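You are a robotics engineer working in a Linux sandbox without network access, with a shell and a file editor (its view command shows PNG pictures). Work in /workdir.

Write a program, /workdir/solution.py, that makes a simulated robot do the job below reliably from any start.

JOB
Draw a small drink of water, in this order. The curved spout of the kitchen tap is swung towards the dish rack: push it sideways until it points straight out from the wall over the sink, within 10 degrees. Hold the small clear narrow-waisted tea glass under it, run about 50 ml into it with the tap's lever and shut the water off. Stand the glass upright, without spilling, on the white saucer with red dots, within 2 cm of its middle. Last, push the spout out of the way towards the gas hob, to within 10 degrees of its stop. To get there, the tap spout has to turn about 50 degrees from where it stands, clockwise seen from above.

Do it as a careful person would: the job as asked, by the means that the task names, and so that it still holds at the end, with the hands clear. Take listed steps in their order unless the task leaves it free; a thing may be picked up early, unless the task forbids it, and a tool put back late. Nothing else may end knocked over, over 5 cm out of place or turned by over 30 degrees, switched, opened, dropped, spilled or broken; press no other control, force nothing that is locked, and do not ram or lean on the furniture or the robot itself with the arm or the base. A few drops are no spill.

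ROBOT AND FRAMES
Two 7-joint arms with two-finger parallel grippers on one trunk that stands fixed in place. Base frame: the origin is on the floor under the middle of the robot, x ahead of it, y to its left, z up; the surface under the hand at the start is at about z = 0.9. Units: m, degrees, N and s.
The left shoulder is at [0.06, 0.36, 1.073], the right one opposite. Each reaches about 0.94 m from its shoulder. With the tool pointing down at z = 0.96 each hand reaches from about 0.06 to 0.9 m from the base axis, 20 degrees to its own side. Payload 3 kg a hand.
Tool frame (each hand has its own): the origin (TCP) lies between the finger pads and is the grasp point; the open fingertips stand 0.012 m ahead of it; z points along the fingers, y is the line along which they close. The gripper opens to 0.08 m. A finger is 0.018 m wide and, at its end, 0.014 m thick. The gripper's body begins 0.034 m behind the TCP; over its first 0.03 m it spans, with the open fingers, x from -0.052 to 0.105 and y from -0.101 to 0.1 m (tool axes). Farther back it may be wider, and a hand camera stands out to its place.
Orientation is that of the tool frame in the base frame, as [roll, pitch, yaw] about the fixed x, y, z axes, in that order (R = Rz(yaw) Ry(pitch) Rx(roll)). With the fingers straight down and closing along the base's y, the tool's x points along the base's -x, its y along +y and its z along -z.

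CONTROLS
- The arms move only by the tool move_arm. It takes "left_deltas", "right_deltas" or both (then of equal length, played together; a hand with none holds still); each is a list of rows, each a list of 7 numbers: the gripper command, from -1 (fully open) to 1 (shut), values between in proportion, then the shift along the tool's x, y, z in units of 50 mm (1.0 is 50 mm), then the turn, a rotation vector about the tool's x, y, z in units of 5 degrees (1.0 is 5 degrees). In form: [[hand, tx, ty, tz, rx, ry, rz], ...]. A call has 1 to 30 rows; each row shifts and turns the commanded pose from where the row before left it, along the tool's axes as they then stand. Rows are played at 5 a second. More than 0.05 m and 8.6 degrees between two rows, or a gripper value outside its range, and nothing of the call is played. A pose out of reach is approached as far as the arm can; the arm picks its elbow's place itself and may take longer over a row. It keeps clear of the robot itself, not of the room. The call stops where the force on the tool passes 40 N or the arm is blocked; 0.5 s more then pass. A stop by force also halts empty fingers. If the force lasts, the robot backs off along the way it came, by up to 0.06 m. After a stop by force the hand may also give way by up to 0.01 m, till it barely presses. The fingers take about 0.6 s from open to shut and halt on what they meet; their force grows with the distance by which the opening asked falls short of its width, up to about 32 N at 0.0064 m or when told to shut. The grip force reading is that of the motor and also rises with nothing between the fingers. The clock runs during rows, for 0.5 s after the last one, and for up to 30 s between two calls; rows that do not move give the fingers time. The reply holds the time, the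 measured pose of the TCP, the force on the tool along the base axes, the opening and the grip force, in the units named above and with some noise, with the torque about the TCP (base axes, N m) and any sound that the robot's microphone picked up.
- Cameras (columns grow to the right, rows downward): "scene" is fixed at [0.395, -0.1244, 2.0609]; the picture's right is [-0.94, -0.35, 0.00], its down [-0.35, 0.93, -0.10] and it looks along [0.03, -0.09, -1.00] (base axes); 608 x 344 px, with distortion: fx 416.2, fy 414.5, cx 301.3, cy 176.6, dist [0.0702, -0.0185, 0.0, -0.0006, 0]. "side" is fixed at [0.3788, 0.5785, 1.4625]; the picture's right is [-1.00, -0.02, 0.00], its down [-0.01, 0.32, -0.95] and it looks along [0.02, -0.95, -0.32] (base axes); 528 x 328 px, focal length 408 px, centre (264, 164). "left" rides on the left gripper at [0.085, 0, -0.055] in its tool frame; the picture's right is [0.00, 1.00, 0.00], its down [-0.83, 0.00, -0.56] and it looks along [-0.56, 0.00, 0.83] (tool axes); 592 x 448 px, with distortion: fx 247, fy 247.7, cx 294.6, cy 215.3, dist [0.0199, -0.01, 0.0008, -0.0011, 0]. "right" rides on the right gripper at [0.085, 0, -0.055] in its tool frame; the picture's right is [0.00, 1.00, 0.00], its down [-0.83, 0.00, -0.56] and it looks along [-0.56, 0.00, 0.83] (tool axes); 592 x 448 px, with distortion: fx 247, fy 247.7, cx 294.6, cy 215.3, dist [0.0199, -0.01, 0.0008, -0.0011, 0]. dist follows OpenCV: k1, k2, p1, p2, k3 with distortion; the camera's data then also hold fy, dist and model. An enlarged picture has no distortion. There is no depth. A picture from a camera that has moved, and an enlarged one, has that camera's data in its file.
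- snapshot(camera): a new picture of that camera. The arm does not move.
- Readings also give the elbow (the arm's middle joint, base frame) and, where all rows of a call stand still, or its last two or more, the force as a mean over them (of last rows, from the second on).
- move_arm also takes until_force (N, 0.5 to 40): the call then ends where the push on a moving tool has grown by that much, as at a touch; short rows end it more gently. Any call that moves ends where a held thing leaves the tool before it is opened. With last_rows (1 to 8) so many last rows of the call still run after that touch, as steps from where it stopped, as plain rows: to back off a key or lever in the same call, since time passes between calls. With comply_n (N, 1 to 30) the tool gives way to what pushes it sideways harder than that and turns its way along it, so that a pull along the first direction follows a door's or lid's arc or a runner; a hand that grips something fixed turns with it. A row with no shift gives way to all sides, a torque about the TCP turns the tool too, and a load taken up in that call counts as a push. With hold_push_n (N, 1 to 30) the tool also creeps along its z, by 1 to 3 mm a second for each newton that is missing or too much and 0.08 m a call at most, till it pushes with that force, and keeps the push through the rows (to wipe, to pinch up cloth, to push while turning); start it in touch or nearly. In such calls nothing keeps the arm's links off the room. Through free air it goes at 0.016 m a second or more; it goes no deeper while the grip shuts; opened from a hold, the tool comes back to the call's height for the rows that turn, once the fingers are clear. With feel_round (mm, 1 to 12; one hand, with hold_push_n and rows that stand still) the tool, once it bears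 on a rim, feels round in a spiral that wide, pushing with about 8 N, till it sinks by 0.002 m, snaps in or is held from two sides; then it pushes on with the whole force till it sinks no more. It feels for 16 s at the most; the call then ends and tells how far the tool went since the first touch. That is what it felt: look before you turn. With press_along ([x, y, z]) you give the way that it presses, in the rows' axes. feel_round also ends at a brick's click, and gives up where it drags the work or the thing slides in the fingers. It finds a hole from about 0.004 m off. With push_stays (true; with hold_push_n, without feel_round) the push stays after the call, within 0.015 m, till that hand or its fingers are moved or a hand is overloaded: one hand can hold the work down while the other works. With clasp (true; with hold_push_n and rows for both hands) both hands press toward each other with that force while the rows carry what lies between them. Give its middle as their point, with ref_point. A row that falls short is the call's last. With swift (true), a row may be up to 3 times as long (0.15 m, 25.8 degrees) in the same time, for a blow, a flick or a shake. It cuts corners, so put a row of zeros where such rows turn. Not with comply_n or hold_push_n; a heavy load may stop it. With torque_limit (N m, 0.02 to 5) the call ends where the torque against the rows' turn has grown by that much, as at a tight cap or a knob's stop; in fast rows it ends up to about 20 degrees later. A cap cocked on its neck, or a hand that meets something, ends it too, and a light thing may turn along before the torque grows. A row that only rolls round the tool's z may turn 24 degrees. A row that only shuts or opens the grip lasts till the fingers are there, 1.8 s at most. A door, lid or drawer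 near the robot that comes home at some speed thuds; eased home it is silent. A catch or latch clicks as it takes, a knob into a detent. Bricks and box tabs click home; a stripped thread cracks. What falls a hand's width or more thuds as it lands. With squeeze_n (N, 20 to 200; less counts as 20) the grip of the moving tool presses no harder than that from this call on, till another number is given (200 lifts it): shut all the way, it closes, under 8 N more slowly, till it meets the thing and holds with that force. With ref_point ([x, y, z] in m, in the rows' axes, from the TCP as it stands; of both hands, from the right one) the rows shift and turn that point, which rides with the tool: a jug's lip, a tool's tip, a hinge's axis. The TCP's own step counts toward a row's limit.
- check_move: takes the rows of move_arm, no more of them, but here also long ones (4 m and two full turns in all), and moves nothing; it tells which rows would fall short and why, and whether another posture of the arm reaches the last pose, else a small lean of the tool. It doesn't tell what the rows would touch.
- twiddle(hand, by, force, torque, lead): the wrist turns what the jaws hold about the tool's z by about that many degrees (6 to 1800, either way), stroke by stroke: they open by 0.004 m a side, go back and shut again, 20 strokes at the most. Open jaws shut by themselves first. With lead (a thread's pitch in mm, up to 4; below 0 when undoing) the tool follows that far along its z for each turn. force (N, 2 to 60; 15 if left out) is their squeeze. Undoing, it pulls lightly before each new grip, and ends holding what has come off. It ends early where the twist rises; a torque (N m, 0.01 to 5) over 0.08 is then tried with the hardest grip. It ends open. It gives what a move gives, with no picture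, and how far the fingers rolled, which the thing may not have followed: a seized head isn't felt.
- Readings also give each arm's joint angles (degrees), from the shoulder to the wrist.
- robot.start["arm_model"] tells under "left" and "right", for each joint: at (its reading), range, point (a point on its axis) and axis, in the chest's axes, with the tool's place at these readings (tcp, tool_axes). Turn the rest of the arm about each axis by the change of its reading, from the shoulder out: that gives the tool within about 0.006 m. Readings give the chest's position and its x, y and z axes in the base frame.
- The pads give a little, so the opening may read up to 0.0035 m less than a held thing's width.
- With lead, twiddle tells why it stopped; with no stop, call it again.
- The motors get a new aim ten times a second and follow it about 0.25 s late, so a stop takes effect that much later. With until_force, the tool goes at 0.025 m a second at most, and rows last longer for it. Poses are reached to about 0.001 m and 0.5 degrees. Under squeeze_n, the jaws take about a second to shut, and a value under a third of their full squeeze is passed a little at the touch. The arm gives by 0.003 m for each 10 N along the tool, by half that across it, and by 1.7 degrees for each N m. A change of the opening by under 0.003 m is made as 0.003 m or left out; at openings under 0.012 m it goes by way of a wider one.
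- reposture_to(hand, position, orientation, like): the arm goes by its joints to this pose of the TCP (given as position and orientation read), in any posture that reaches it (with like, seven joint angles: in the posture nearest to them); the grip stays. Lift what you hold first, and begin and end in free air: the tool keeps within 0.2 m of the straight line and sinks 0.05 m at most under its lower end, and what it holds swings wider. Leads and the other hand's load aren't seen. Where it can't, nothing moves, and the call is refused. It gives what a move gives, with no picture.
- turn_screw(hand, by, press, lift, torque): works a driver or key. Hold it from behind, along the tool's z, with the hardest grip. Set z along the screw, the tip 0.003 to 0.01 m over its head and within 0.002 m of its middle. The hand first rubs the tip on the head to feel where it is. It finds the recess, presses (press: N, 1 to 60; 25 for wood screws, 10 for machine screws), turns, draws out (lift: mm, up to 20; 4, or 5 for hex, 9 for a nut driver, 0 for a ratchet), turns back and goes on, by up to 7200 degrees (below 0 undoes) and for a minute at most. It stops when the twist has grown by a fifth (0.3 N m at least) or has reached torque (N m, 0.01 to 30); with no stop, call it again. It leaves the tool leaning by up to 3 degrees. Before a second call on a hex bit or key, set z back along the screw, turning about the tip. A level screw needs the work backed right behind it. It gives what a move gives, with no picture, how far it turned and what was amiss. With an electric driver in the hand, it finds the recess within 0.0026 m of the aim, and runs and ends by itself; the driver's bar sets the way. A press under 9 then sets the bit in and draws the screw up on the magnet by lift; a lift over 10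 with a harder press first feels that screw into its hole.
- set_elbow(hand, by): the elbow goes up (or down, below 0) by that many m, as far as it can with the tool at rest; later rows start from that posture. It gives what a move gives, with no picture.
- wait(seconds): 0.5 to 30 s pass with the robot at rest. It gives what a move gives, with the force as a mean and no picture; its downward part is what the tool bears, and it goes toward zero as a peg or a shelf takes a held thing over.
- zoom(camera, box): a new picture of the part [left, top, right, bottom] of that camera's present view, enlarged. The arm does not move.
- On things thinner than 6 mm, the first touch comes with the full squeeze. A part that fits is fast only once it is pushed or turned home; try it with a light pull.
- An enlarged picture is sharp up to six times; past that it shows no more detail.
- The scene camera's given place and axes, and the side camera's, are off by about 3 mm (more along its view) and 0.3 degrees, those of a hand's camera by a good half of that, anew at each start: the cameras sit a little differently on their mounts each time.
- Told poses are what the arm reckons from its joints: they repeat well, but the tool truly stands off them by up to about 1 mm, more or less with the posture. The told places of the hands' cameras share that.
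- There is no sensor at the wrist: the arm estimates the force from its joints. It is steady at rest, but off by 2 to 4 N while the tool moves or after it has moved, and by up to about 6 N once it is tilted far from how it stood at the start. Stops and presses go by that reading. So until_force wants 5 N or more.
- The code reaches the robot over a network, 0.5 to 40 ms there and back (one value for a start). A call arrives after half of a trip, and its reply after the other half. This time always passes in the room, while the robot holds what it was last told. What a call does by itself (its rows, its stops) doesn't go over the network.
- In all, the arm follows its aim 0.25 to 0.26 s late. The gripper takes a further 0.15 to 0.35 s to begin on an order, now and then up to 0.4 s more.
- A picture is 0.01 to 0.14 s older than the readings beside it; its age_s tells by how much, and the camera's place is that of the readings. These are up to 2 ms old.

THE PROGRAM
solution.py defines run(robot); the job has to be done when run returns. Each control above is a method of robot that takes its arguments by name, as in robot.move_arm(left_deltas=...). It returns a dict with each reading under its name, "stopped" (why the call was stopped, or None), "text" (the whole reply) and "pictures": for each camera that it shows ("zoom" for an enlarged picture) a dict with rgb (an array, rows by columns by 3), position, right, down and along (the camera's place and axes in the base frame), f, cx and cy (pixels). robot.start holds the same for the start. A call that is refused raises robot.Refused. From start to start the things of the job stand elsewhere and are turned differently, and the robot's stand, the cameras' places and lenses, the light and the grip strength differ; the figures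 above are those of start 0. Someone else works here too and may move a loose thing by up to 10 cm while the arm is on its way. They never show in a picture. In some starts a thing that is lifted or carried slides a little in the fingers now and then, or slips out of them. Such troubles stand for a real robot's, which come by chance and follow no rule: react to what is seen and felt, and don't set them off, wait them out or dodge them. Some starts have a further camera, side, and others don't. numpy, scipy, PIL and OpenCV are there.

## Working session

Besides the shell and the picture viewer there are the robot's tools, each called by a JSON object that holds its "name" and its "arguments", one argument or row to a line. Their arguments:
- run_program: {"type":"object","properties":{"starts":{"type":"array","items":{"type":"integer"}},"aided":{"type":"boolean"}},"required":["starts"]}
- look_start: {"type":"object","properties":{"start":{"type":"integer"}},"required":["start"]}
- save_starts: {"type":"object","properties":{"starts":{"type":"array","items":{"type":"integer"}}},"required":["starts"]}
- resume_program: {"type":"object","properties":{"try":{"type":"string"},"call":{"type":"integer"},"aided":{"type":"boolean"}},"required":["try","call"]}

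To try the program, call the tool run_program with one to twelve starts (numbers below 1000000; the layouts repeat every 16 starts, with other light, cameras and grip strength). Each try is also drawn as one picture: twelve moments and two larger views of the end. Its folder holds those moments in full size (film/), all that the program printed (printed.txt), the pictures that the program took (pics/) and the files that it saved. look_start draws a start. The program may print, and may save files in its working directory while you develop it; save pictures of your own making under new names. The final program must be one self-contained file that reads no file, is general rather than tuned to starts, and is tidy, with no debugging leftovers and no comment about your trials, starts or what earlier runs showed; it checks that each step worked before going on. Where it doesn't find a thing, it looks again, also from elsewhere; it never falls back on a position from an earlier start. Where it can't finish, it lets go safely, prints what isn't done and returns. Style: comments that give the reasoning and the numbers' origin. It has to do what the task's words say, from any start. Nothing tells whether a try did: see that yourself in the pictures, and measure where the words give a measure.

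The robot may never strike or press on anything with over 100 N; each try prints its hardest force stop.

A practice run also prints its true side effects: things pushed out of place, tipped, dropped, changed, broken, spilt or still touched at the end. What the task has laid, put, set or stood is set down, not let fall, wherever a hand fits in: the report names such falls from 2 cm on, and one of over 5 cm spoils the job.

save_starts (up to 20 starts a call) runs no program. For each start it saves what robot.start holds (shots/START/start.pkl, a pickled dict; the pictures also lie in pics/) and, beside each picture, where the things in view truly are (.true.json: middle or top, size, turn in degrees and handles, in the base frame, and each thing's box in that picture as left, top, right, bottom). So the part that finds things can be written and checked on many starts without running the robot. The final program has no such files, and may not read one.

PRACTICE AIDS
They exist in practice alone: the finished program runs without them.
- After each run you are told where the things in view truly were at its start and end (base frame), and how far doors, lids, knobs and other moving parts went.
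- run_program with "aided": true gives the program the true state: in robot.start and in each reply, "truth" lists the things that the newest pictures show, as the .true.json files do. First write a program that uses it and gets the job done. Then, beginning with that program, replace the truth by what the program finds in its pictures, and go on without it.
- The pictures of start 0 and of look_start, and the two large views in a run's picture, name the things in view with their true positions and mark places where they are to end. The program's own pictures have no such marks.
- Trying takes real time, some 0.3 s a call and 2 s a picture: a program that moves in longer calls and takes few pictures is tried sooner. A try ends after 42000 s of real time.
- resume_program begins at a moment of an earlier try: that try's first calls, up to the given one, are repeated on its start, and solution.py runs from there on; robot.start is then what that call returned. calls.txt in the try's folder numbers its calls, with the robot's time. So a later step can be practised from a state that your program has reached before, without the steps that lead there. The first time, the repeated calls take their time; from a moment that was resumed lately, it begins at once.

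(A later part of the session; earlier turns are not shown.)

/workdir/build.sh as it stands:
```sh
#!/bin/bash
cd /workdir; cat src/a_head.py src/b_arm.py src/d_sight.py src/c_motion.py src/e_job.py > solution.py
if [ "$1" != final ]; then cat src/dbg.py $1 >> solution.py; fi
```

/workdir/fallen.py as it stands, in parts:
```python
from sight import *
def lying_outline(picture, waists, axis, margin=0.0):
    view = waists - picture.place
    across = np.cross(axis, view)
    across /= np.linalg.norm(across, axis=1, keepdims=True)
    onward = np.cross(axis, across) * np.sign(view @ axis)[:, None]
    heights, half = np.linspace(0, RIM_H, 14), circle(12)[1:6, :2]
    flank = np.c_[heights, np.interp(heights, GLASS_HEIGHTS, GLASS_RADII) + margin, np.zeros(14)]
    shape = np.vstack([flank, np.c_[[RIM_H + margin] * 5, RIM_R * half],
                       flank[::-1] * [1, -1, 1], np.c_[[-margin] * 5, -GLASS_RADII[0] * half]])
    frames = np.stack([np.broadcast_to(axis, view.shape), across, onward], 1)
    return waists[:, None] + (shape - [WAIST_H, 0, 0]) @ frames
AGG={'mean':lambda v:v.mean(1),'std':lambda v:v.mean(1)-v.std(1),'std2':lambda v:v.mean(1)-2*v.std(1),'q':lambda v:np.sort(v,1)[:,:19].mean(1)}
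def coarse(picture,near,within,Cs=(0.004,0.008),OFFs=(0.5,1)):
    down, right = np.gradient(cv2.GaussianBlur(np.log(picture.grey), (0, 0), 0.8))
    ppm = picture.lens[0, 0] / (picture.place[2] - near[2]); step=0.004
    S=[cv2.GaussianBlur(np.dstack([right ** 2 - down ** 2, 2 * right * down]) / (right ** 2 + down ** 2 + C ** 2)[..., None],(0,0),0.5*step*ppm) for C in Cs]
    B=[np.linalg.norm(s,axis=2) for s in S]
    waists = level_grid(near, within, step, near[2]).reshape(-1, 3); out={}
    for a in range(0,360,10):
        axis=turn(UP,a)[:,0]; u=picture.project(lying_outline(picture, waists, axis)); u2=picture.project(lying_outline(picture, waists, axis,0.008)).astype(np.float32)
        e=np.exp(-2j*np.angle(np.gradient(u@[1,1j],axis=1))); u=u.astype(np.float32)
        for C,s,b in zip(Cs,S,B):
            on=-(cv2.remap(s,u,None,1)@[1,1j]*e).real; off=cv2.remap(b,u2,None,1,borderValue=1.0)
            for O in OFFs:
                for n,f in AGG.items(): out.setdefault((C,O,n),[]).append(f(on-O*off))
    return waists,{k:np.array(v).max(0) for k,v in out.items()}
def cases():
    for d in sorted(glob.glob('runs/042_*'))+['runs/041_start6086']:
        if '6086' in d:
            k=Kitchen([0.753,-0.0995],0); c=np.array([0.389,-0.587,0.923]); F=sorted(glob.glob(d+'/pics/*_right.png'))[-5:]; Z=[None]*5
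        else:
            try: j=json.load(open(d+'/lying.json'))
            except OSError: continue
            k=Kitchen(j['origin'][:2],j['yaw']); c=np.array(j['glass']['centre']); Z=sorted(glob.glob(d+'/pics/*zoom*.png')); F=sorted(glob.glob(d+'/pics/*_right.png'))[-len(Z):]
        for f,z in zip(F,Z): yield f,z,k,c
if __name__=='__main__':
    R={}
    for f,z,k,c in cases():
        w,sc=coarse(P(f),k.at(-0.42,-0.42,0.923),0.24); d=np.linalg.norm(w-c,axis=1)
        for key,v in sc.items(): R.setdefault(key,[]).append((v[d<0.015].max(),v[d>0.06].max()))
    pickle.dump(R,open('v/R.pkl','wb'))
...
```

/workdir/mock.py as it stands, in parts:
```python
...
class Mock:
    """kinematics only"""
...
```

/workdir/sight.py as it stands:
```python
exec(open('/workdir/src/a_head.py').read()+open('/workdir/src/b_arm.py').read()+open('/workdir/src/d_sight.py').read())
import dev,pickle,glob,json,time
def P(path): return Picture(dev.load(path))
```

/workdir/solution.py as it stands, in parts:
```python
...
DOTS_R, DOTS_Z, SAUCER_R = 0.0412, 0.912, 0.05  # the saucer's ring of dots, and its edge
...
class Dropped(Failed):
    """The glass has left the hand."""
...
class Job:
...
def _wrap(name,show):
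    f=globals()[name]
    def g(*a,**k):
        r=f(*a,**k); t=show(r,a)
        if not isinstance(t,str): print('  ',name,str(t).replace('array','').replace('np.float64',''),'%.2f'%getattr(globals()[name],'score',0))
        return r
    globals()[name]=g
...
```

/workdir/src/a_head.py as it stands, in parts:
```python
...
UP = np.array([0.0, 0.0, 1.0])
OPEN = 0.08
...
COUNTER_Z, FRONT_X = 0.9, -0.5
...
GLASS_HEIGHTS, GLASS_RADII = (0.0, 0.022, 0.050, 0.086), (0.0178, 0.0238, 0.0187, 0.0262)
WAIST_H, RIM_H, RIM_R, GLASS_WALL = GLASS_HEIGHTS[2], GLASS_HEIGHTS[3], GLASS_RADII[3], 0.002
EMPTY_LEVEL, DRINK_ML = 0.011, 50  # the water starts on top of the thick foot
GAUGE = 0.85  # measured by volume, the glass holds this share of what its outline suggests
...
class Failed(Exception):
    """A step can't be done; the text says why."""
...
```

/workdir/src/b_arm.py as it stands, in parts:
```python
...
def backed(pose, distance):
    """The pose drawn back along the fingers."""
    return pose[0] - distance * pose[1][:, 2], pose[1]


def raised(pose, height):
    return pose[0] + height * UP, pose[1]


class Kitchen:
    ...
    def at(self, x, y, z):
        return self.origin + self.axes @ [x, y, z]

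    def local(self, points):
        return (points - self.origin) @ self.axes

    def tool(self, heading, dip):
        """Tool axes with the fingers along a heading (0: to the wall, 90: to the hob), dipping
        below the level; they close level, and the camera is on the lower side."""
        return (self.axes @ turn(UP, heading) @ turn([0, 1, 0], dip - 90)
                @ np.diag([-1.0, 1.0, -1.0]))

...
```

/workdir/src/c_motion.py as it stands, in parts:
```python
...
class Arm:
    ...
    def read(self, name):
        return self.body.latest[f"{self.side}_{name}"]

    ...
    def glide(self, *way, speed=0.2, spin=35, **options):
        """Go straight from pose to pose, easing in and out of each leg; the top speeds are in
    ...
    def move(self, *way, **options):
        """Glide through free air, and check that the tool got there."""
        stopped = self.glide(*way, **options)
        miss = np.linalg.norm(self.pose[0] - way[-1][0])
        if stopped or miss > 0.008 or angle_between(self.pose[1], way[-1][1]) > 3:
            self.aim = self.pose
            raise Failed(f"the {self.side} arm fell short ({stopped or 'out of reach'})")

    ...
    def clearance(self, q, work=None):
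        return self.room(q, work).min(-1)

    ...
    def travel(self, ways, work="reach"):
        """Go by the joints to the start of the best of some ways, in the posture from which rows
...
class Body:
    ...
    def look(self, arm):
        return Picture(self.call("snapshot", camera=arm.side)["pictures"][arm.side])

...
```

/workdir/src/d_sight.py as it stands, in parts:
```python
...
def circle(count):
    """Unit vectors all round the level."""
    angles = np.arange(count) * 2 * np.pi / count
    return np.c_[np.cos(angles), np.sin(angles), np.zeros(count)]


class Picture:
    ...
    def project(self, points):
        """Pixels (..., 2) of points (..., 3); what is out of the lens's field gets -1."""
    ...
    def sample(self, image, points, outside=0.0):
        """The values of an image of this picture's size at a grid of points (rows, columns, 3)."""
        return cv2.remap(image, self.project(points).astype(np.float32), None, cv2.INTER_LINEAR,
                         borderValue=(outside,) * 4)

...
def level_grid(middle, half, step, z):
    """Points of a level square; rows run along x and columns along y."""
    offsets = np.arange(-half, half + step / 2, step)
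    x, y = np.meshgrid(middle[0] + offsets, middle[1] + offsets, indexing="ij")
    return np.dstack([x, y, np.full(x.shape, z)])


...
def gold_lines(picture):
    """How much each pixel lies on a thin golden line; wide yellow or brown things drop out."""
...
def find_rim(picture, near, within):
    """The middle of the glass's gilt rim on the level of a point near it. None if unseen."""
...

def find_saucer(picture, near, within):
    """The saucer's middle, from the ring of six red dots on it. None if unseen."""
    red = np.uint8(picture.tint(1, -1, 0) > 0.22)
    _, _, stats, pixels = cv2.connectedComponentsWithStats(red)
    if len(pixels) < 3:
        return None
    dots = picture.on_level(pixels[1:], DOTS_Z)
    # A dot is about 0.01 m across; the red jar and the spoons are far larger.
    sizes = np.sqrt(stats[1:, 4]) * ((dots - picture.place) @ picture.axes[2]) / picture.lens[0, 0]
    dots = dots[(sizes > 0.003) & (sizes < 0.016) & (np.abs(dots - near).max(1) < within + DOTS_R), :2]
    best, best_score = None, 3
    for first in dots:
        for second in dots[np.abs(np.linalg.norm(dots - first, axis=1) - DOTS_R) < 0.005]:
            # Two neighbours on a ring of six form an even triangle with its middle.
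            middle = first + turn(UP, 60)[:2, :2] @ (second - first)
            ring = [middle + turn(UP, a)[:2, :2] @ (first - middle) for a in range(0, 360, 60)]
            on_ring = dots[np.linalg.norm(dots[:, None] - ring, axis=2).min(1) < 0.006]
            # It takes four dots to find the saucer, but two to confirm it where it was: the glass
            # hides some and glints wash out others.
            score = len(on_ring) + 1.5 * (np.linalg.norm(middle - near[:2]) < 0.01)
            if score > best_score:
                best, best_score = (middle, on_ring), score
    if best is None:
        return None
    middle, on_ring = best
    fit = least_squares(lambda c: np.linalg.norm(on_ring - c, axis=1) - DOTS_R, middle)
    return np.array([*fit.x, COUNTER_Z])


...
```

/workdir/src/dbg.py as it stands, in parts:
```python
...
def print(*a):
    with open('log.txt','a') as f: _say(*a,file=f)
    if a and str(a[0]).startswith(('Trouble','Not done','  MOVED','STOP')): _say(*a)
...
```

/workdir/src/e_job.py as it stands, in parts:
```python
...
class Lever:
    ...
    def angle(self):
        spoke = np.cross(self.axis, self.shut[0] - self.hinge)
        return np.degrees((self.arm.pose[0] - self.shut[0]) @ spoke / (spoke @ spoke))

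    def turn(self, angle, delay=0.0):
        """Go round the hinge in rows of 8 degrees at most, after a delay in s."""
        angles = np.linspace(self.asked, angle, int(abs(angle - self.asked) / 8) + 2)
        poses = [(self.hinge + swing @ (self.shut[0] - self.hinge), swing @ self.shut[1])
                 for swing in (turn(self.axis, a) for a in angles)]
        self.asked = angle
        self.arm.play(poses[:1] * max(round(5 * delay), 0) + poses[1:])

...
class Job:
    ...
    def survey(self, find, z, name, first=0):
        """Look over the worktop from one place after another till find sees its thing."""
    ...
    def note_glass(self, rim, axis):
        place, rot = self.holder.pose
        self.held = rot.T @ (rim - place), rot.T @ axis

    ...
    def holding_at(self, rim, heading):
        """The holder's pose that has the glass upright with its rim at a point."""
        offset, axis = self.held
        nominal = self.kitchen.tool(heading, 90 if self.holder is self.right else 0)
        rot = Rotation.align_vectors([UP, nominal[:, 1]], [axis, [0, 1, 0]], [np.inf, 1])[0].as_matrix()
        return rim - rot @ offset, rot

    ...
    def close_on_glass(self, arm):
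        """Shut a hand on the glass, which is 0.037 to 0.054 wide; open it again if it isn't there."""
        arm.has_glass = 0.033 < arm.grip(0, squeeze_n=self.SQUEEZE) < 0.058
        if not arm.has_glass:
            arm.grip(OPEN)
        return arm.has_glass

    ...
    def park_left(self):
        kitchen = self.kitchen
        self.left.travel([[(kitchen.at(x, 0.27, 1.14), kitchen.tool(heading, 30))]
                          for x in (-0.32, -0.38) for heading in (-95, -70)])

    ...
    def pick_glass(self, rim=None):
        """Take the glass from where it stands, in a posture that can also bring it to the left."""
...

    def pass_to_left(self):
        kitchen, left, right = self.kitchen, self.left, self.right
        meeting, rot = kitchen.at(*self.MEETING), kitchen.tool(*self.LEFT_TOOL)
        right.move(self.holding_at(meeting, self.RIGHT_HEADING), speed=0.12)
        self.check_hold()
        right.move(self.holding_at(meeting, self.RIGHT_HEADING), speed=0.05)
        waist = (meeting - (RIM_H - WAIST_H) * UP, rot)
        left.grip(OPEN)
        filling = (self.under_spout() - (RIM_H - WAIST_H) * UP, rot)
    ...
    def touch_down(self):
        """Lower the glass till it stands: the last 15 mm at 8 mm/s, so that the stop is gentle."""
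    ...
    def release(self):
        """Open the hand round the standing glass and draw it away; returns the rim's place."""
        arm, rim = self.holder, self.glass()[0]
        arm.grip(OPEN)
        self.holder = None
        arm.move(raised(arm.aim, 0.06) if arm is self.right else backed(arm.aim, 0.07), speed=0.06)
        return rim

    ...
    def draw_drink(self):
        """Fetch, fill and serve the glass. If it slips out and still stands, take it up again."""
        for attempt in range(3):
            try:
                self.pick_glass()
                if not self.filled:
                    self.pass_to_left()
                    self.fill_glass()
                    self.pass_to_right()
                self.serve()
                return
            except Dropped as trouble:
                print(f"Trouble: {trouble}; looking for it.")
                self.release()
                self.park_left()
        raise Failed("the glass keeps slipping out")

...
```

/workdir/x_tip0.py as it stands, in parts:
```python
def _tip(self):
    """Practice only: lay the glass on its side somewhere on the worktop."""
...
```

```bash
cd /workdir && cp -r src src_v2 && python3 - <<'E'
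def sub(path, old, new):
    s=open(path).read(); assert s.count(old)==1,(path,old); open(path,'w').write(s.replace(old,new))
sub('src/a_head.py','''EMPTY_LEVEL, DRINK_ML =''','''LYING_Z = COUNTER_Z + 0.023  # its axis when it lies on its side, on belly and rim
EMPTY_LEVEL, DRINK_ML =''')
sub('src/d_sight.py','''def find_saucer(picture, near, within):''','''def lying_outline(picture, waists, axis, margin=0.0):
    """The way round the glass lying at each of some places, as the camera sees it and widened by a
    margin: a flank, the rim's outer half, the other flank and the foot's outer half."""
    view = waists - picture.place
    across = np.cross(axis, view)
    across /= np.linalg.norm(across, axis=1, keepdims=True)
    onward = np.cross(axis, across) * np.sign(view @ axis)[:, None]  # shows as farther along the axis
    heights, half = np.linspace(0, RIM_H, 14), circle(12)[1:6, :2]
    flank = np.c_[heights, np.interp(heights, GLASS_HEIGHTS, GLASS_RADII) + margin, np.zeros(14)]
    shape = np.vstack([flank, np.c_[[RIM_H + margin] * 5, RIM_R * half],
                       flank[::-1] * [1, -1, 1], np.c_[[-margin] * 5, -GLASS_RADII[0] * half]])
    frames = np.stack([np.broadcast_to(axis, view.shape), across, onward], 1)
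    return waists[:, None] + (shape - [WAIST_H, 0, 0]) @ frames


def find_fallen(picture, near, within):
    """The waist's middle and the axis of the glass where it lies on its side; None if unseen.
    Edges are to run along its outline, with few just outside, and its rim's top is to be golden."""
    # An edge points at twice its angle, so that a line's two sides add up; all that stand out of
    # the grain count alike.
    down, right = np.gradient(cv2.GaussianBlur(np.log(picture.grey), (0, 0), 0.8))
    edges = np.dstack([right ** 2 - down ** 2, 2 * right * down])
    edges /= np.linalg.norm(edges, axis=2, keepdims=True) + 0.008 ** 2
    lines = np.clip(gold_lines(picture) / 0.03 - 1, 0, 1)
    pixels_per_m = picture.lens[0, 0] / (picture.place[2] - near[2])
    waist, yaw = near, 0
    for half, step, turns in ((within, 0.004, range(0, 360, 10)), (0.005, 0.0015, range(-8, 9, 2))):
        waists, scores = level_grid(waist, half, step, near[2]).reshape(-1, 3), []
        soft = cv2.GaussianBlur(edges, (0, 0), 0.5 * step * pixels_per_m)
        busy = np.linalg.norm(soft, axis=2)
        gold = cv2.dilate(lines, np.ones([int(0.004 * pixels_per_m) | 1] * 2))
        for axis, side, _ in (turn(UP, yaw + angle).T for angle in turns):
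            outline = lying_outline(picture, waists, axis)
            along = np.angle(np.gradient(picture.project(outline) @ [1, 1j], axis=1))
            on = -(picture.sample(soft, outline) @ [1, 1j] * np.exp(-2j * along)).real
            off = picture.sample(busy, lying_outline(picture, waists, axis, 0.008), 1.0)
            top = (RIM_H - WAIST_H) * axis + RIM_R * circle(12)[:7] @ [side, UP, axis]
            scores.append((on - off / 2).mean(1) * picture.sample(gold, waists[:, None] + top).mean(1))
        best_turn, best_place = np.unravel_index(np.argmax(scores), np.shape(scores))
        if np.max(scores) < 0.04:  # the counter's edges and the rack reach 0.03
            return None
        waist, yaw = waists[best_place], yaw + turns[best_turn]
    return waist, turn(UP, yaw)[:, 0]


def find_saucer(picture, near, within):''')
sub('src/e_job.py','''    def pass_to_left(self):''','''    def side_grip(self, waist, axis, lean):
        """The grip on the lying glass: 0.01 above its waist, and 4 mm short of its axis so that the
        rim clears the palm. Leaning towards the rim, the hand clears the counter once it is upright."""
        x, y, _ = -axis @ self.kitchen.axes
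        return backed((waist + 0.01 * axis, self.kitchen.tool(np.degrees(np.arctan2(y, x)), 90 - lean)),
                      0.004)

    def stand_glass_up(self):
        """Take the fallen glass across its side, turn it upright and stand it where it first stood."""
        right, seen = self.right, None
        for attempt in range(4):
            waist, axis = seen or self.survey(find_fallen, LYING_Z, "the glass", first=attempt)
            grips = [self.side_grip(waist, axis, lean) for lean in (20, 12)]
            right.grip(OPEN)
            above, grip = right.travel([[raised(grip, 0.1), grip] for grip in grips])
            seen = find_fallen(self.body.look(right), waist, 0.05)
            if seen is None or np.linalg.norm(seen[0] - waist) > 0.004 or seen[1] @ axis < 0.99:
                continue
            if not right.glide(grip, speed=0.04, until_force=10) and self.close_on_glass(right):
                break
            right.move(above, speed=0.08)
            seen = None
        else:
            raise Failed("the fallen glass can't be gripped")
        self.holder, self.filled = right, False
        self.note_glass(waist + (RIM_H - WAIST_H) * axis, axis)
        right.move(above, speed=0.06)
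        right.travel([[self.holding_at(self.first_place + (RIM_H + h) * UP, heading)
                       for h in (0.09, 0.002)] for heading in range(0, 360, 30)])
        self.touch_down()
        self.release()

    def find_again(self):
        """After a slip: the rim of the standing glass, or None if it had to be stood up first."""
        try:
            return self.survey(find_rim, COUNTER_Z + RIM_H, "the glass")
        except Failed:
            print("Trouble: the glass doesn't stand any more.")
        self.stand_glass_up()
        return None

    def pass_to_left(self):''')
sub('src/e_job.py','''If it slips out and still stands, take it up again."""
        for attempt in range(3):
            try:
                self.pick_glass()''','''If it slips out on the counter, take it up again."""
        for attempt in range(3):
            try:
                self.pick_glass(self.find_again() if attempt else None)''')
E
cat > t73.py <<'E'
from fallen import cases
from sight import *
for f,z,k,c in cases():
    p=P(f); t=time.time(); r=find_fallen(p,k.at(-0.42,-0.42,LYING_Z),0.32); t=time.time()-t
    print(f[9:18],r and (np.round((r[0]-0.0075*r[1]-c)*1000).astype(int).tolist(),round(np.degrees(np.arctan2(r[1][1],r[1][0])))),'RIM' if find_rim(p,k.at(-0.42,-0.42,0.986),0.32) is not None else '',round(t),end=' | ',flush=True)
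E
OMP_NUM_THREADS=1 timeout 570 python3 t73.py; cat runmock.py; sed -n 1,12p mock.py | cut -c1-200
```

```text
start200/ None  8 | start200/ ([-4, 1, 1], -4)  7 | start200/ ([-1, 4, 1], -2)  7 | start200/ ([-1, 5, 1], -6)  7 | start200/ ([0, -1, 1], -6)  10 | start202/ ([2, 2, 1], 122)  10 | start202/ None  11 | start202/ ([1, 1, 1], 122)  10 | start202/ ([3, 0, 1], 122)  10 | start202/ None  11 | start203/ ([0, 1, 1], 62)  10 | start203/ ([-3, 0, 1], 60)  10 | start203/ ([-1, 0, 1], 62)  10 | start203/ ([0, 1, 1], 64)  11 | start203/ ([-2, 2, 1], 62)  9 | start204/ ([1, 2, 0], -116)  9 | start204/ ([2, 3, 0], -116)  10 | start204/ ([0, 2, 0], -116)  10 | start204/ ([2, 1, 0], -116)  10 | start204/ None  10 | start205/ None  10 | start205/ None  11 | start205/ None  11 | start205/ None  11 | start205/ ([2, -3, 0], 58)  10 | start6086 ([2, 1, 0], 16)  9 | start6086 ([0, 2, 0], 18)  9 | start6086 None  10 | start6086 ([2, -1, 0], 16)  10 | start6086 ([0, 3, 0], 20)  9 | import sys,time,io,contextlib,traceback
import numpy as np
from mock import Mock
src=''.join(open('src/'+f).read() for f in('a_head.py','b_arm.py','d_sight.py','c_motion.py','e_job.py'))
def trial(i,G=None,S=None,late=False):
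    ns={}; exec(src,ns); m=Mock(i,ns); th=m.th; UP=ns['UP']
    W={'spout':50.,'rim':np.r_[th['tea glass']['centre'][:2],0.986],'saucer':np.r_[th['tea saucer']['centre'][:2],0.9]}
    T=np.array(th['tap spout']['pivot'][:2])
    if not late:
        if G is not None: W['rim'][:2]=T+G
        if S is not None: W['saucer'][:2]=T+S
    else:
        tb=ns['Job'].take_by_rim; sv=ns['Job'].serve; first=[1]
        def tbr(s,*a):
            if first: first.pop(); W['rim']=np.r_[T+G,0.986]
            return tb(s,*a)
        def srv(s): W['saucer']=np.r_[T+S,0.9]; sv(s)
        ns['Job'].take_by_rim=tbr; ns['Job'].serve=srv
    J=ns['Job']; jobs=[]; log=[]
    def fk(s): s.kitchen=s.body.kitchen=ns['Kitchen'](T,0); s.kitchen.spout_angle=50; jobs.append(s)
    J.find_kitchen=fk; ns['Body'].look=ns['Body'].look_closer=lambda s,*a:type('P',(),{'place':np.zeros(3)})()
    def spout(p,k):
        if len(log) and log[-1][0]=='spoutpush': W['spout']=log[-1][1]
        return W['spout']
    play=ns['Arm'].play
    def pl(s,poses,**o):
        r=play(s,poses,**o); j=jobs[0]
        if s.side=='right' and abs(s.aim[0][2]-1.11)<1e-6 and abs(np.linalg.norm(s.aim[0][:2]-T)-0.171)<1e-4:
            d=T-s.aim[0][:2]; W['spout']=np.degrees(np.arctan2(d[1],d[0]))
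        if j.holder: W['rim']=j.glass()[0]
        if s.opening==0 and 'comply_n' in o: m.w[s.side]=0.014; s.body.latest=m.reply()
        return r
    ns['Arm'].play=pl
    ns['find_spout']=lambda p,k:W['spout']
    ns['find_rim']=lambda p,n,w:W['rim']; ns['fit_rim']=lambda p,n:(W['rim'],UP); ns['find_saucer']=lambda p,n,w:W['saucer']
    J.run_water=lambda s,*a:None; J.shut_water=lambda s,*a:None
    tv=ns['Arm'].travel; scores=[]
    def tr(s,ways,work='reach'):
        w=tv(s,ways,work); sc=s.rate(s.q[None],w,work)[0]; scores.append('%s%d:%d'%(s.side[0],[x is w for x in ways].index(True),sc*1000)); return w
    ns['Arm'].travel=tr
    db=ns['Arm'].draw_back
    def dbk(s): r=db(s); scores.append('%s-back%s'%(s.side[0],'' if r else '!')); return r
    ns['Arm'].draw_back=dbk
    t=time.time(); out=io.StringIO()
    try:
        with contextlib.redirect_stdout(out): ns['run'](m)
        res='ok'
    except Exception as e: res=repr(e)+str([f.name for f in traceback.extract_tb(e.__traceback__)][2:])
    txt=[l for l in out.getvalue().split('\n') if 'not done' in l.lower()]
    # least room to the big furniture (cupboards, wall, window, shelf) in joint moves and in rows
    F=ns['FURNITURE'][[1,2,3,4,16,17]]; low={}
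    for h,kind,q in m.trace:
        c=m.c[h]; p=jobs[0].kitchen.local(c.balls(q[h][None])[0,:c.MOVING])
        d=np.linalg.norm(p[:,None]-np.clip(p[:,None],F[:,::2],F[:,1::2]),axis=2)-c.RADII[:c.MOVING,None]
        low[kind]=min(low.get(kind,(999,)),(int(d.min()*1000),h[0],int(d.min(0).argmin())))
    scores.append(str(list(low.items())))
    print(i,G,S,res,txt or '','cpu %.1f'%(time.time()-t),'t %.0f'%m.t,'calls',m.n,'rep',m.nrep,'etz %.3f'%m.etz,' '.join(scores),flush=True)
    return m
if __name__=='__main__':
    for i in map(int,sys.argv[1:]): trial(i)
import pickle,numpy as np,json,glob
from scipy.spatial.transform import Rotation
class Mock:
    """kinematics only"""
    class Refused(Exception): pass
    def __init__(s,i,ns,truth=None):
        st=pickle.load(open(f'/workdir/shots/{i}/start.pkl','rb')); s.start=st; s.ns=ns
        th={}
        for f in glob.glob(f'/workdir/shots/{i}/pics/*.true.json'):
            for t in json.load(open(f))['things']: th[t['name']]=t
        s.th=th; st['truth']=list(th.values())
        s.c={h:ns['Chain'](st,h) for h in('left','right')}
```

```bash
cd /workdir && cat > t74.py <<'E'
import sys,time,io,contextlib,traceback
import numpy as np
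from mock import Mock
src=''.join(open('src/'+f).read() for f in('a_head.py','b_arm.py','d_sight.py','c_motion.py','e_job.py'))
rng=np.random.default_rng(int(sys.argv[1])); ok=n=0; t0=time.time()
while time.time()-t0<480:
    i=n%16
    ns={}; exec(src,ns); m=Mock(i,ns); th=m.th; UP=ns['UP']; T=np.array(th['tap spout']['pivot'][:2]); g=np.array(th['tea glass']['centre'][:2])
    ns['Body'].look=lambda s,*a:None
    j=ns['Job'](m); k=j.kitchen=j.body.kitchen=ns['Kitchen'](T,0); k.spout_angle=0; j.first_place=np.r_[g,0.9]
    while True:
        yaw=rng.uniform(0,360); a=ns['turn'](UP,yaw)[:,0]; w=np.r_[g+rng.normal(0,0.025,2),0.923]+0.05*a
        if np.allclose(k.clearance(np.array([w+0.036*a,w,w-0.05*a]),0,True),0.023): break
    ns['find_fallen']=lambda *x:(w,a); n+=1
    j.park_left()
    try: j.stand_glass_up(); ok+=1
    except ns['Failed'] as e: print(i,np.round(k.local(w)[:2],2),round(yaw),'holding' if j.holder else 'free',flush=True)
print(ok,'of',n)
E
(OMP_NUM_THREADS=1 python3 t74.py 0 > v/a.txt 2>&1 &); OMP_NUM_THREADS=1 python3 t74.py 1; sleep 15; cat v/a.txt
```

```text
2 [-0.32 -0.45] 298 free
4 [-0.39 -0.3 ] 119 free
9 [-0.22 -0.24] 42 free
11 [-0.5  -0.56] 190 free
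0 [-0.26 -0.43] 69 free
2 [-0.3  -0.43] 3 free
5 [-0.28 -0.5 ] 54 free
6 [-0.48 -0.48] 152 free
9 [-0.26 -0.35] 277 free
10 [-0.32 -0.51] 23 free
12 [-0.28 -0.44] 64 free
6 [-0.47 -0.61] 302 free
12 [-0.31 -0.54] 283 free
2 [-0.38 -0.36] 142 free
5 [-0.38 -0.58] 181 free
7 [-0.44 -0.37] 159 free
10 [-0.31 -0.48] 10 free
11 [-0.46 -0.59] 172 free
15 [-0.55 -0.42] 194 free
2 [-0.32 -0.43] 343 free
5 [-0.31 -0.52] 69 free
9 [-0.21 -0.24] 34 free
12 [-0.29 -0.44] 56 free
13 [-0.26 -0.28] 29 free
0 [-0.28 -0.44] 33 free
6 [-0.44 -0.55] 272 free
7 [-0.46 -0.34] 100 free
8 [-0.35 -0.38] 348 free
9 [-0.26 -0.29] 223 free
10 [-0.35 -0.49] 341 free
12 [-0.31 -0.45] 50 free
2 [-0.31 -0.37] 63 free
5 [-0.3  -0.59] 293 free
9 [-0.26 -0.28] 221 free
11 [-0.35 -0.58] 355 free
12 [-0.27 -0.53] 293 free
15 [-0.49 -0.43] 144 free
0 [-0.28 -0.5 ] 33 free
5 [-0.3 -0.5] 57 free
6 [-0.52 -0.49] 170 free
11 [-0.34 -0.54] 330 free
12 [-0.28 -0.45] 60 free
15 [-0.49 -0.38] 58 free
0 [-0.26 -0.42] 104 free
4 [-0.32 -0.35] 320 free
5 [-0.3  -0.54] 35 free
9 [-0.21 -0.31] 285 free
10 [-0.32 -0.55] 9 free
15 [-0.57 -0.41] 170 free
5 [-0.3  -0.51] 15 free
9 [-0.23 -0.31] 296 free
12 [-0.27 -0.47] 46 free
2 [-0.35 -0.45] 353 free
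4 [-0.38 -0.3 ] 141 free
5 [-0.29 -0.6 ] 296 free
6 [-0.48 -0.46] 79 free
11 [-0.46 -0.57] 156 free
12 [-0.29 -0.54] 274 free
15 [-0.42 -0.32] 78 free
2 [-0.39 -0.35] 132 free
5 [-0.32 -0.51] 58 free
6 [-0.47 -0.43] 88 free
7 [-0.47 -0.42] 130 free
10 [-0.35 -0.57] 336 free
12 [-0.29 -0.48] 341 free
0 [-0.29 -0.43] 113 free
2 [-0.4  -0.38] 120 free
6 [-0.51 -0.47] 141 free
10 [-0.38 -0.57] 271 free
11 [-0.38 -0.59] 295 free
13 [-0.25 -0.26] 16 free
0 [-0.29 -0.43] 96 free
2 [-0.29 -0.43] 335 free
6 [-0.55 -0.48] 143 free
9 [-0.24 -0.28] 301 free
10 [-0.3  -0.54] 4 free
12 [-0.3  -0.46] 336 free
13 [-0.3  -0.32] 19 free
0 [-0.31 -0.53] 251 free
4 [-0.42 -0.28] 149 free
8 [-0.47 -0.36] 133 free
2 [-0.3  -0.42] 346 free
4 [-0.42 -0.29] 115 free
5 [-0.31 -0.5 ] 53 free
0 [-0.31 -0.46] 110 free
6 [-0.49 -0.56] 190 free
7 [-0.45 -0.39] 115 free
10 [-0.32 -0.54] 336 free
15 [-0.47 -0.34] 81 free
0 [-0.3  -0.49] 254 free
1 [-0.58 -0.43] 168 free
2 [-0.31 -0.44] 258 free
4 [-0.38 -0.34] 99 free
5 [-0.38 -0.56] 226 free
8 [-0.48 -0.32] 124 free
9 [-0.2  -0.23] 28 free
11 [-0.36 -0.57] 347 free
0 [-0.36 -0.4 ] 163 free
1 [-0.57 -0.4 ] 187 free
4 [-0.44 -0.27] 93 free
6 [-0.53 -0.49] 166 free
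11 [-0.38 -0.58] 343 free
12 [-0.29 -0.48] 360 free
2 [-0.38 -0.37] 109 free
3 [-0.46 -0.27] 175 free
4 [-0.31 -0.37] 318 free
6 [-0.49 -0.54] 238 free
10 [-0.34 -0.51] 23 free
2 [-0.3 -0.4] 8 free
3 [-0.46 -0.29] 206 free
11 [-0.46 -0.56] 219 free
12 [-0.31 -0.44] 65 free
15 [-0.48 -0.39] 50 free
0 [-0.27 -0.42] 72 free
1 [-0.62 -0.43] 170 free
4 [-0.42 -0.35] 192 free
5 [-0.32 -0.51] 54 free
6 [-0.43 -0.56] 283 free
9 [-0.2  -0.31] 283 free
0 [-0.27 -0.52] 270 free
4 [-0.4 -0.3] 136 free
9 [-0.23 -0.29] 247 free
10 [-0.41 -0.57] 233 free
13 [-0.31 -0.34] 266 free
15 [-0.55 -0.42] 168 free
2 [-0.33 -0.45] 283 free
7 [-0.35 -0.41] 350 free
9 [-0.22 -0.3 ] 276 free
13 [-0.27 -0.27] 38 free
6 [-0.51 -0.56] 198 free
9 [-0.27 -0.34] 255 free
10 [-0.46 -0.55] 180 free
11 [-0.41 -0.58] 192 free
2 [-0.31 -0.36] 36 free
4 [-0.33 -0.41] 297 free
6 [-0.5  -0.59] 233 free
11 [-0.42 -0.59] 244 free
12 [-0.29 -0.52] 340 free
13 [-0.3  -0.31] 327 free
0 [-0.33 -0.54] 257 free
2 [-0.35 -0.44] 17 free
3 [-0.45 -0.26] 164 free
5 [-0.31 -0.58] 328 free
14 [-0.35 -0.38] 5 free
2 [-0.3  -0.46] 336 free
4 [-0.39 -0.32] 145 free
5 [-0.36 -0.58] 260 free
12 [-0.33 -0.47] 78 free
13 [-0.27 -0.32] 319 free
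2 [-0.31 -0.47] 303 free
4 [-0.42 -0.31] 151 free
5 [-0.4 -0.6] 184 free
11 [-0.39 -0.57] 279 free
1 [-0.55 -0.43] 214 free
2 [-0.33 -0.4 ] 9 free
4 [-0.42 -0.31] 97 free
11 [-0.44 -0.59] 217 free
2 [-0.39 -0.35] 136 free
9 [-0.24 -0.34] 265 free
15 [-0.59 -0.4 ] 183 free
0 [-0.31 -0.48] 296 free
2 [-0.31 -0.38] 359 free
5 [-0.31 -0.54] 304 free
6 [-0.41 -0.54] 286 free
8 [-0.46 -0.31] 106 free
9 [-0.26 -0.28] 242 free
10 [-0.31 -0.47] 339 free
15 [-0.54 -0.42] 128 free
4 [-0.41 -0.34] 176 free
6 [-0.5  -0.44] 140 free
7 [-0.45 -0.4 ] 142 free
8 [-0.32 -0.36] 340 free
11 [-0.46 -0.58] 231 free
12 [-0.28 -0.56] 305 free
15 [-0.49 -0.37] 62 free
0 [-0.31 -0.4 ] 100 free
2 [-0.32 -0.42] 26 free
355 of 532
5 [-0.33 -0.5 ] 63 free
9 [-0.25 -0.32] 248 free
10 [-0.39 -0.55] 260 free
0 [-0.29 -0.4 ] 86 free
2 [-0.43 -0.34] 146 free
5 [-0.3  -0.49] 38 free
6 [-0.52 -0.44] 159 free
9 [-0.22 -0.3 ] 256 free
11 [-0.32 -0.56] 5 free
12 [-0.29 -0.55] 320 free
0 [-0.29 -0.44] 87 free
1 [-0.49 -0.37] 45 free
9 [-0.19 -0.24] 28 free
11 [-0.37 -0.59] 311 free
13 [-0.33 -0.34] 279 free
15 [-0.48 -0.35] 66 free
0 [-0.3  -0.52] 240 free
2 [-0.33 -0.4 ] 51 free
4 [-0.42 -0.31] 202 free
5 [-0.4  -0.59] 189 free
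8 [-0.45 -0.3 ] 115 free
9 [-0.22 -0.26] 70 free
10 [-0.32 -0.53] 346 free
13 [-0.28 -0.33] 330 free
14 [-0.3 -0.4] 25 free
15 [-0.56 -0.4 ] 179 free
1 [-0.59 -0.44] 183 free
2 [-0.44 -0.41] 208 free
4 [-0.31 -0.38] 293 free
5 [-0.31 -0.52] 329 free
6 [-0.51 -0.41] 137 free
11 [-0.32 -0.57] 296 free
4 [-0.38 -0.33] 205 free
5 [-0.41 -0.57] 293 free
11 [-0.45 -0.63] 243 free
12 [-0.29 -0.57] 284 free
2 [-0.29 -0.39] 39 free
9 [-0.22 -0.3 ] 269 free
12 [-0.27 -0.48] 62 free
14 [-0.35 -0.44] 354 free
4 [-0.44 -0.34] 187 free
15 [-0.55 -0.53] 201 free
2 [-0.33 -0.43] 355 free
8 [-0.34 -0.37] 336 free
13 [-0.26 -0.33] 360 free
2 [-0.43 -0.43] 146 free
9 [-0.24 -0.28] 239 free
13 [-0.29 -0.32] 322 free
3 [-0.44 -0.27] 152 free
4 [-0.45 -0.3 ] 154 free
5 [-0.38 -0.59] 255 free
8 [-0.45 -0.32] 128 free
9 [-0.27 -0.25] 67 free
11 [-0.39 -0.58] 272 free
12 [-0.34 -0.53] 290 free
2 [-0.32 -0.39] 10 free
4 [-0.38 -0.25] 88 free
5 [-0.28 -0.52] 54 free
1 [-0.5  -0.39] 63 free
2 [-0.32 -0.38] 48 free
4 [-0.46 -0.33] 204 free
5 [-0.32 -0.57] 282 free
6 [-0.46 -0.56] 233 free
9 [-0.23 -0.24] 49 free
12 [-0.29 -0.53] 331 free
13 [-0.26 -0.27] 32 free
15 [-0.43 -0.36] 75 free
0 [-0.27 -0.41] 40 free
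3 [-0.47 -0.18] 147 free
5 [-0.36 -0.59] 248 free
6 [-0.51 -0.49] 137 free
0 [-0.26 -0.55] 276 free
2 [-0.39 -0.41] 178 free
11 [-0.44 -0.65] 255 free
13 [-0.25 -0.3 ] 320 free
15 [-0.49 -0.38] 65 free
0 [-0.27 -0.53] 277 free
3 [-0.44 -0.22] 139 free
7 [-0.46 -0.38] 122 free
9 [-0.21 -0.29] 293 free
12 [-0.33 -0.55] 245 free
13 [-0.33 -0.37] 276 free
0 [-0.28 -0.44] 44 free
4 [-0.32 -0.42] 338 free
5 [-0.39 -0.56] 201 free
6 [-0.49 -0.49] 123 free
9 [-0.29 -0.32] 231 free
0 [-0.32 -0.52] 261 free
6 [-0.42 -0.55] 286 free
10 [-0.37 -0.58] 297 free
12 [-0.3  -0.56] 277 free
13 [-0.26 -0.32] 335 free
0 [-0.27 -0.45] 97 free
2 [-0.31 -0.47] 309 free
4 [-0.33 -0.34] 341 free
7 [-0.51 -0.42] 204 free
9 [-0.26 -0.29] 217 free
11 [-0.37 -0.59] 268 free
12 [-0.26 -0.51] 300 free
0 [-0.27 -0.48] 249 free
5 [-0.36 -0.56] 214 free
7 [-0.51 -0.39] 197 free
8 [-0.35 -0.37] 6 free
10 [-0.37 -0.57] 303 free
11 [-0.41 -0.56] 326 free
13 [-0.27 -0.32] 329 free
1 [-0.54 -0.41] 196 free
2 [-0.29 -0.49] 294 free
5 [-0.38 -0.59] 234 free
8 [-0.33 -0.38] 11 free
10 [-0.32 -0.47] 32 free
0 [-0.29 -0.43] 97 free
4 [-0.34 -0.32] 335 free
9 [-0.24 -0.32] 222 free
11 [-0.46 -0.58] 242 free
12 [-0.29 -0.48] 334 free
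15 [-0.49 -0.37] 51 free
0 [-0.29 -0.51] 307 free
2 [-0.35 -0.37] 168 free
4 [-0.34 -0.34] 356 free
5 [-0.38 -0.57] 225 free
7 [-0.47 -0.34] 135 free
13 [-0.24 -0.26] 13 free
14 [-0.35 -0.43] 347 free
0 [-0.3  -0.45] 334 free
2 [-0.32 -0.43] 326 free
4 [-0.33 -0.32] 325 free
9 [-0.16 -0.22] 11 free
10 [-0.32 -0.48] 18 free
12 [-0.28 -0.5 ] 310 free
15 [-0.57 -0.42] 192 free
5 [-0.35 -0.56] 237 free
7 [-0.45 -0.38] 169 free
9 [-0.24 -0.3 ] 216 free
13 [-0.31 -0.33] 275 free
0 [-0.32 -0.5 ] 256 free
2 [-0.28 -0.42] 34 free
5 [-0.33 -0.51] 76 free
9 [-0.2  -0.24] 17 free
2 [-0.43 -0.41] 175 free
4 [-0.33 -0.35] 275 free
5 [-0.31 -0.53] 310 free
11 [-0.5  -0.59] 191 free
15 [-0.48 -0.38] 80 free
2 [-0.29 -0.43] 319 free
6 [-0.52 -0.47] 201 free
8 [-0.45 -0.31] 130 free
9 [-0.25 -0.28] 218 free
10 [-0.36 -0.55] 330 free
11 [-0.38 -0.57] 304 free
12 [-0.34 -0.54] 276 free
1 [-0.49 -0.38] 51 free
4 [-0.4  -0.28] 120 free
6 [-0.47 -0.61] 212 free
7 [-0.48 -0.37] 100 free
8 [-0.45 -0.33] 124 free
10 [-0.37 -0.59] 285 free
12 [-0.31 -0.43] 100 free
1 [-0.48 -0.36] 53 free
2 [-0.3  -0.41] 2 free
11 [-0.44 -0.6 ] 263 free
12 [-0.32 -0.49] 28 free
15 [-0.47 -0.4 ] 66 free
0 [-0.28 -0.46] 23 free
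1 [-0.45 -0.37] 73 free
5 [-0.32 -0.47] 75 free
6 [-0.45 -0.44] 117 free
11 [-0.31 -0.54] 339 free
12 [-0.28 -0.49] 36 free
15 [-0.51 -0.45] 198 free
2 [-0.38 -0.38] 96 free
4 [-0.4  -0.31] 208 free
6 [-0.48 -0.43] 92 free
9 [-0.22 -0.25] 11 free
10 [-0.32 -0.49] 40 free
11 [-0.38 -0.58] 357 free
13 [-0.25 -0.31] 18 free
0 [-0.3  -0.52] 249 free
2 [-0.34 -0.42] 3 free
6 [-0.48 -0.54] 261 free
11 [-0.49 -0.58] 195 free
12 [-0.31 -0.47] 62 free
15 [-0.52 -0.45] 187 free
0 [-0.33 -0.5 ] 282 free
353 of 537
```

```bash
cd /workdir && sed -e 's/<480/<200/' -e "s/^rng=/src=src.replace('for lean in (20, 12)','for lean in '+sys.argv[2]); rng=/" t74.py > t75.py && (OMP_NUM_THREADS=1 python3 t75.py 0 "(20,12,27)" > v/a.txt 2>&1 &); cd /workdir; OMP_NUM_THREADS=1 python3 t75.py 0 "(20,12,4)" > v/b.txt; sleep 10; for f in v/a.txt v/b.txt; do tail -1 $f; grep -c holding $f; done
```

```text
145 of 213
0
151 of 211
0
```

```bash
cd /workdir && cat > x_tip2.py <<'E'


_ptl = Job.pass_to_left
def _once(self):
    Job.pass_to_left = _ptl
    pg = self.pick_glass; sv = self.survey
    self.pick_glass = lambda: None; self.survey = lambda *a: self._saucer
    try: _tip(self)
    finally: del self.pick_glass, self.survey
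    self.holder = self.right
    raise Dropped('tipped for practice')
Job.pass_to_left = _once
_cs = Job.centre_spout
def _cs2(self):
    _cs(self); self._saucer = self.survey(find_saucer, DOTS_Z, 'saucer')
Job.centre_spout = _cs2
_wrap('find_fallen', lambda r, a: r)
E
./build.sh "x_tip0.py x_tip2.py"; python3 -m py_compile solution.py
```

```text
(no output)
```

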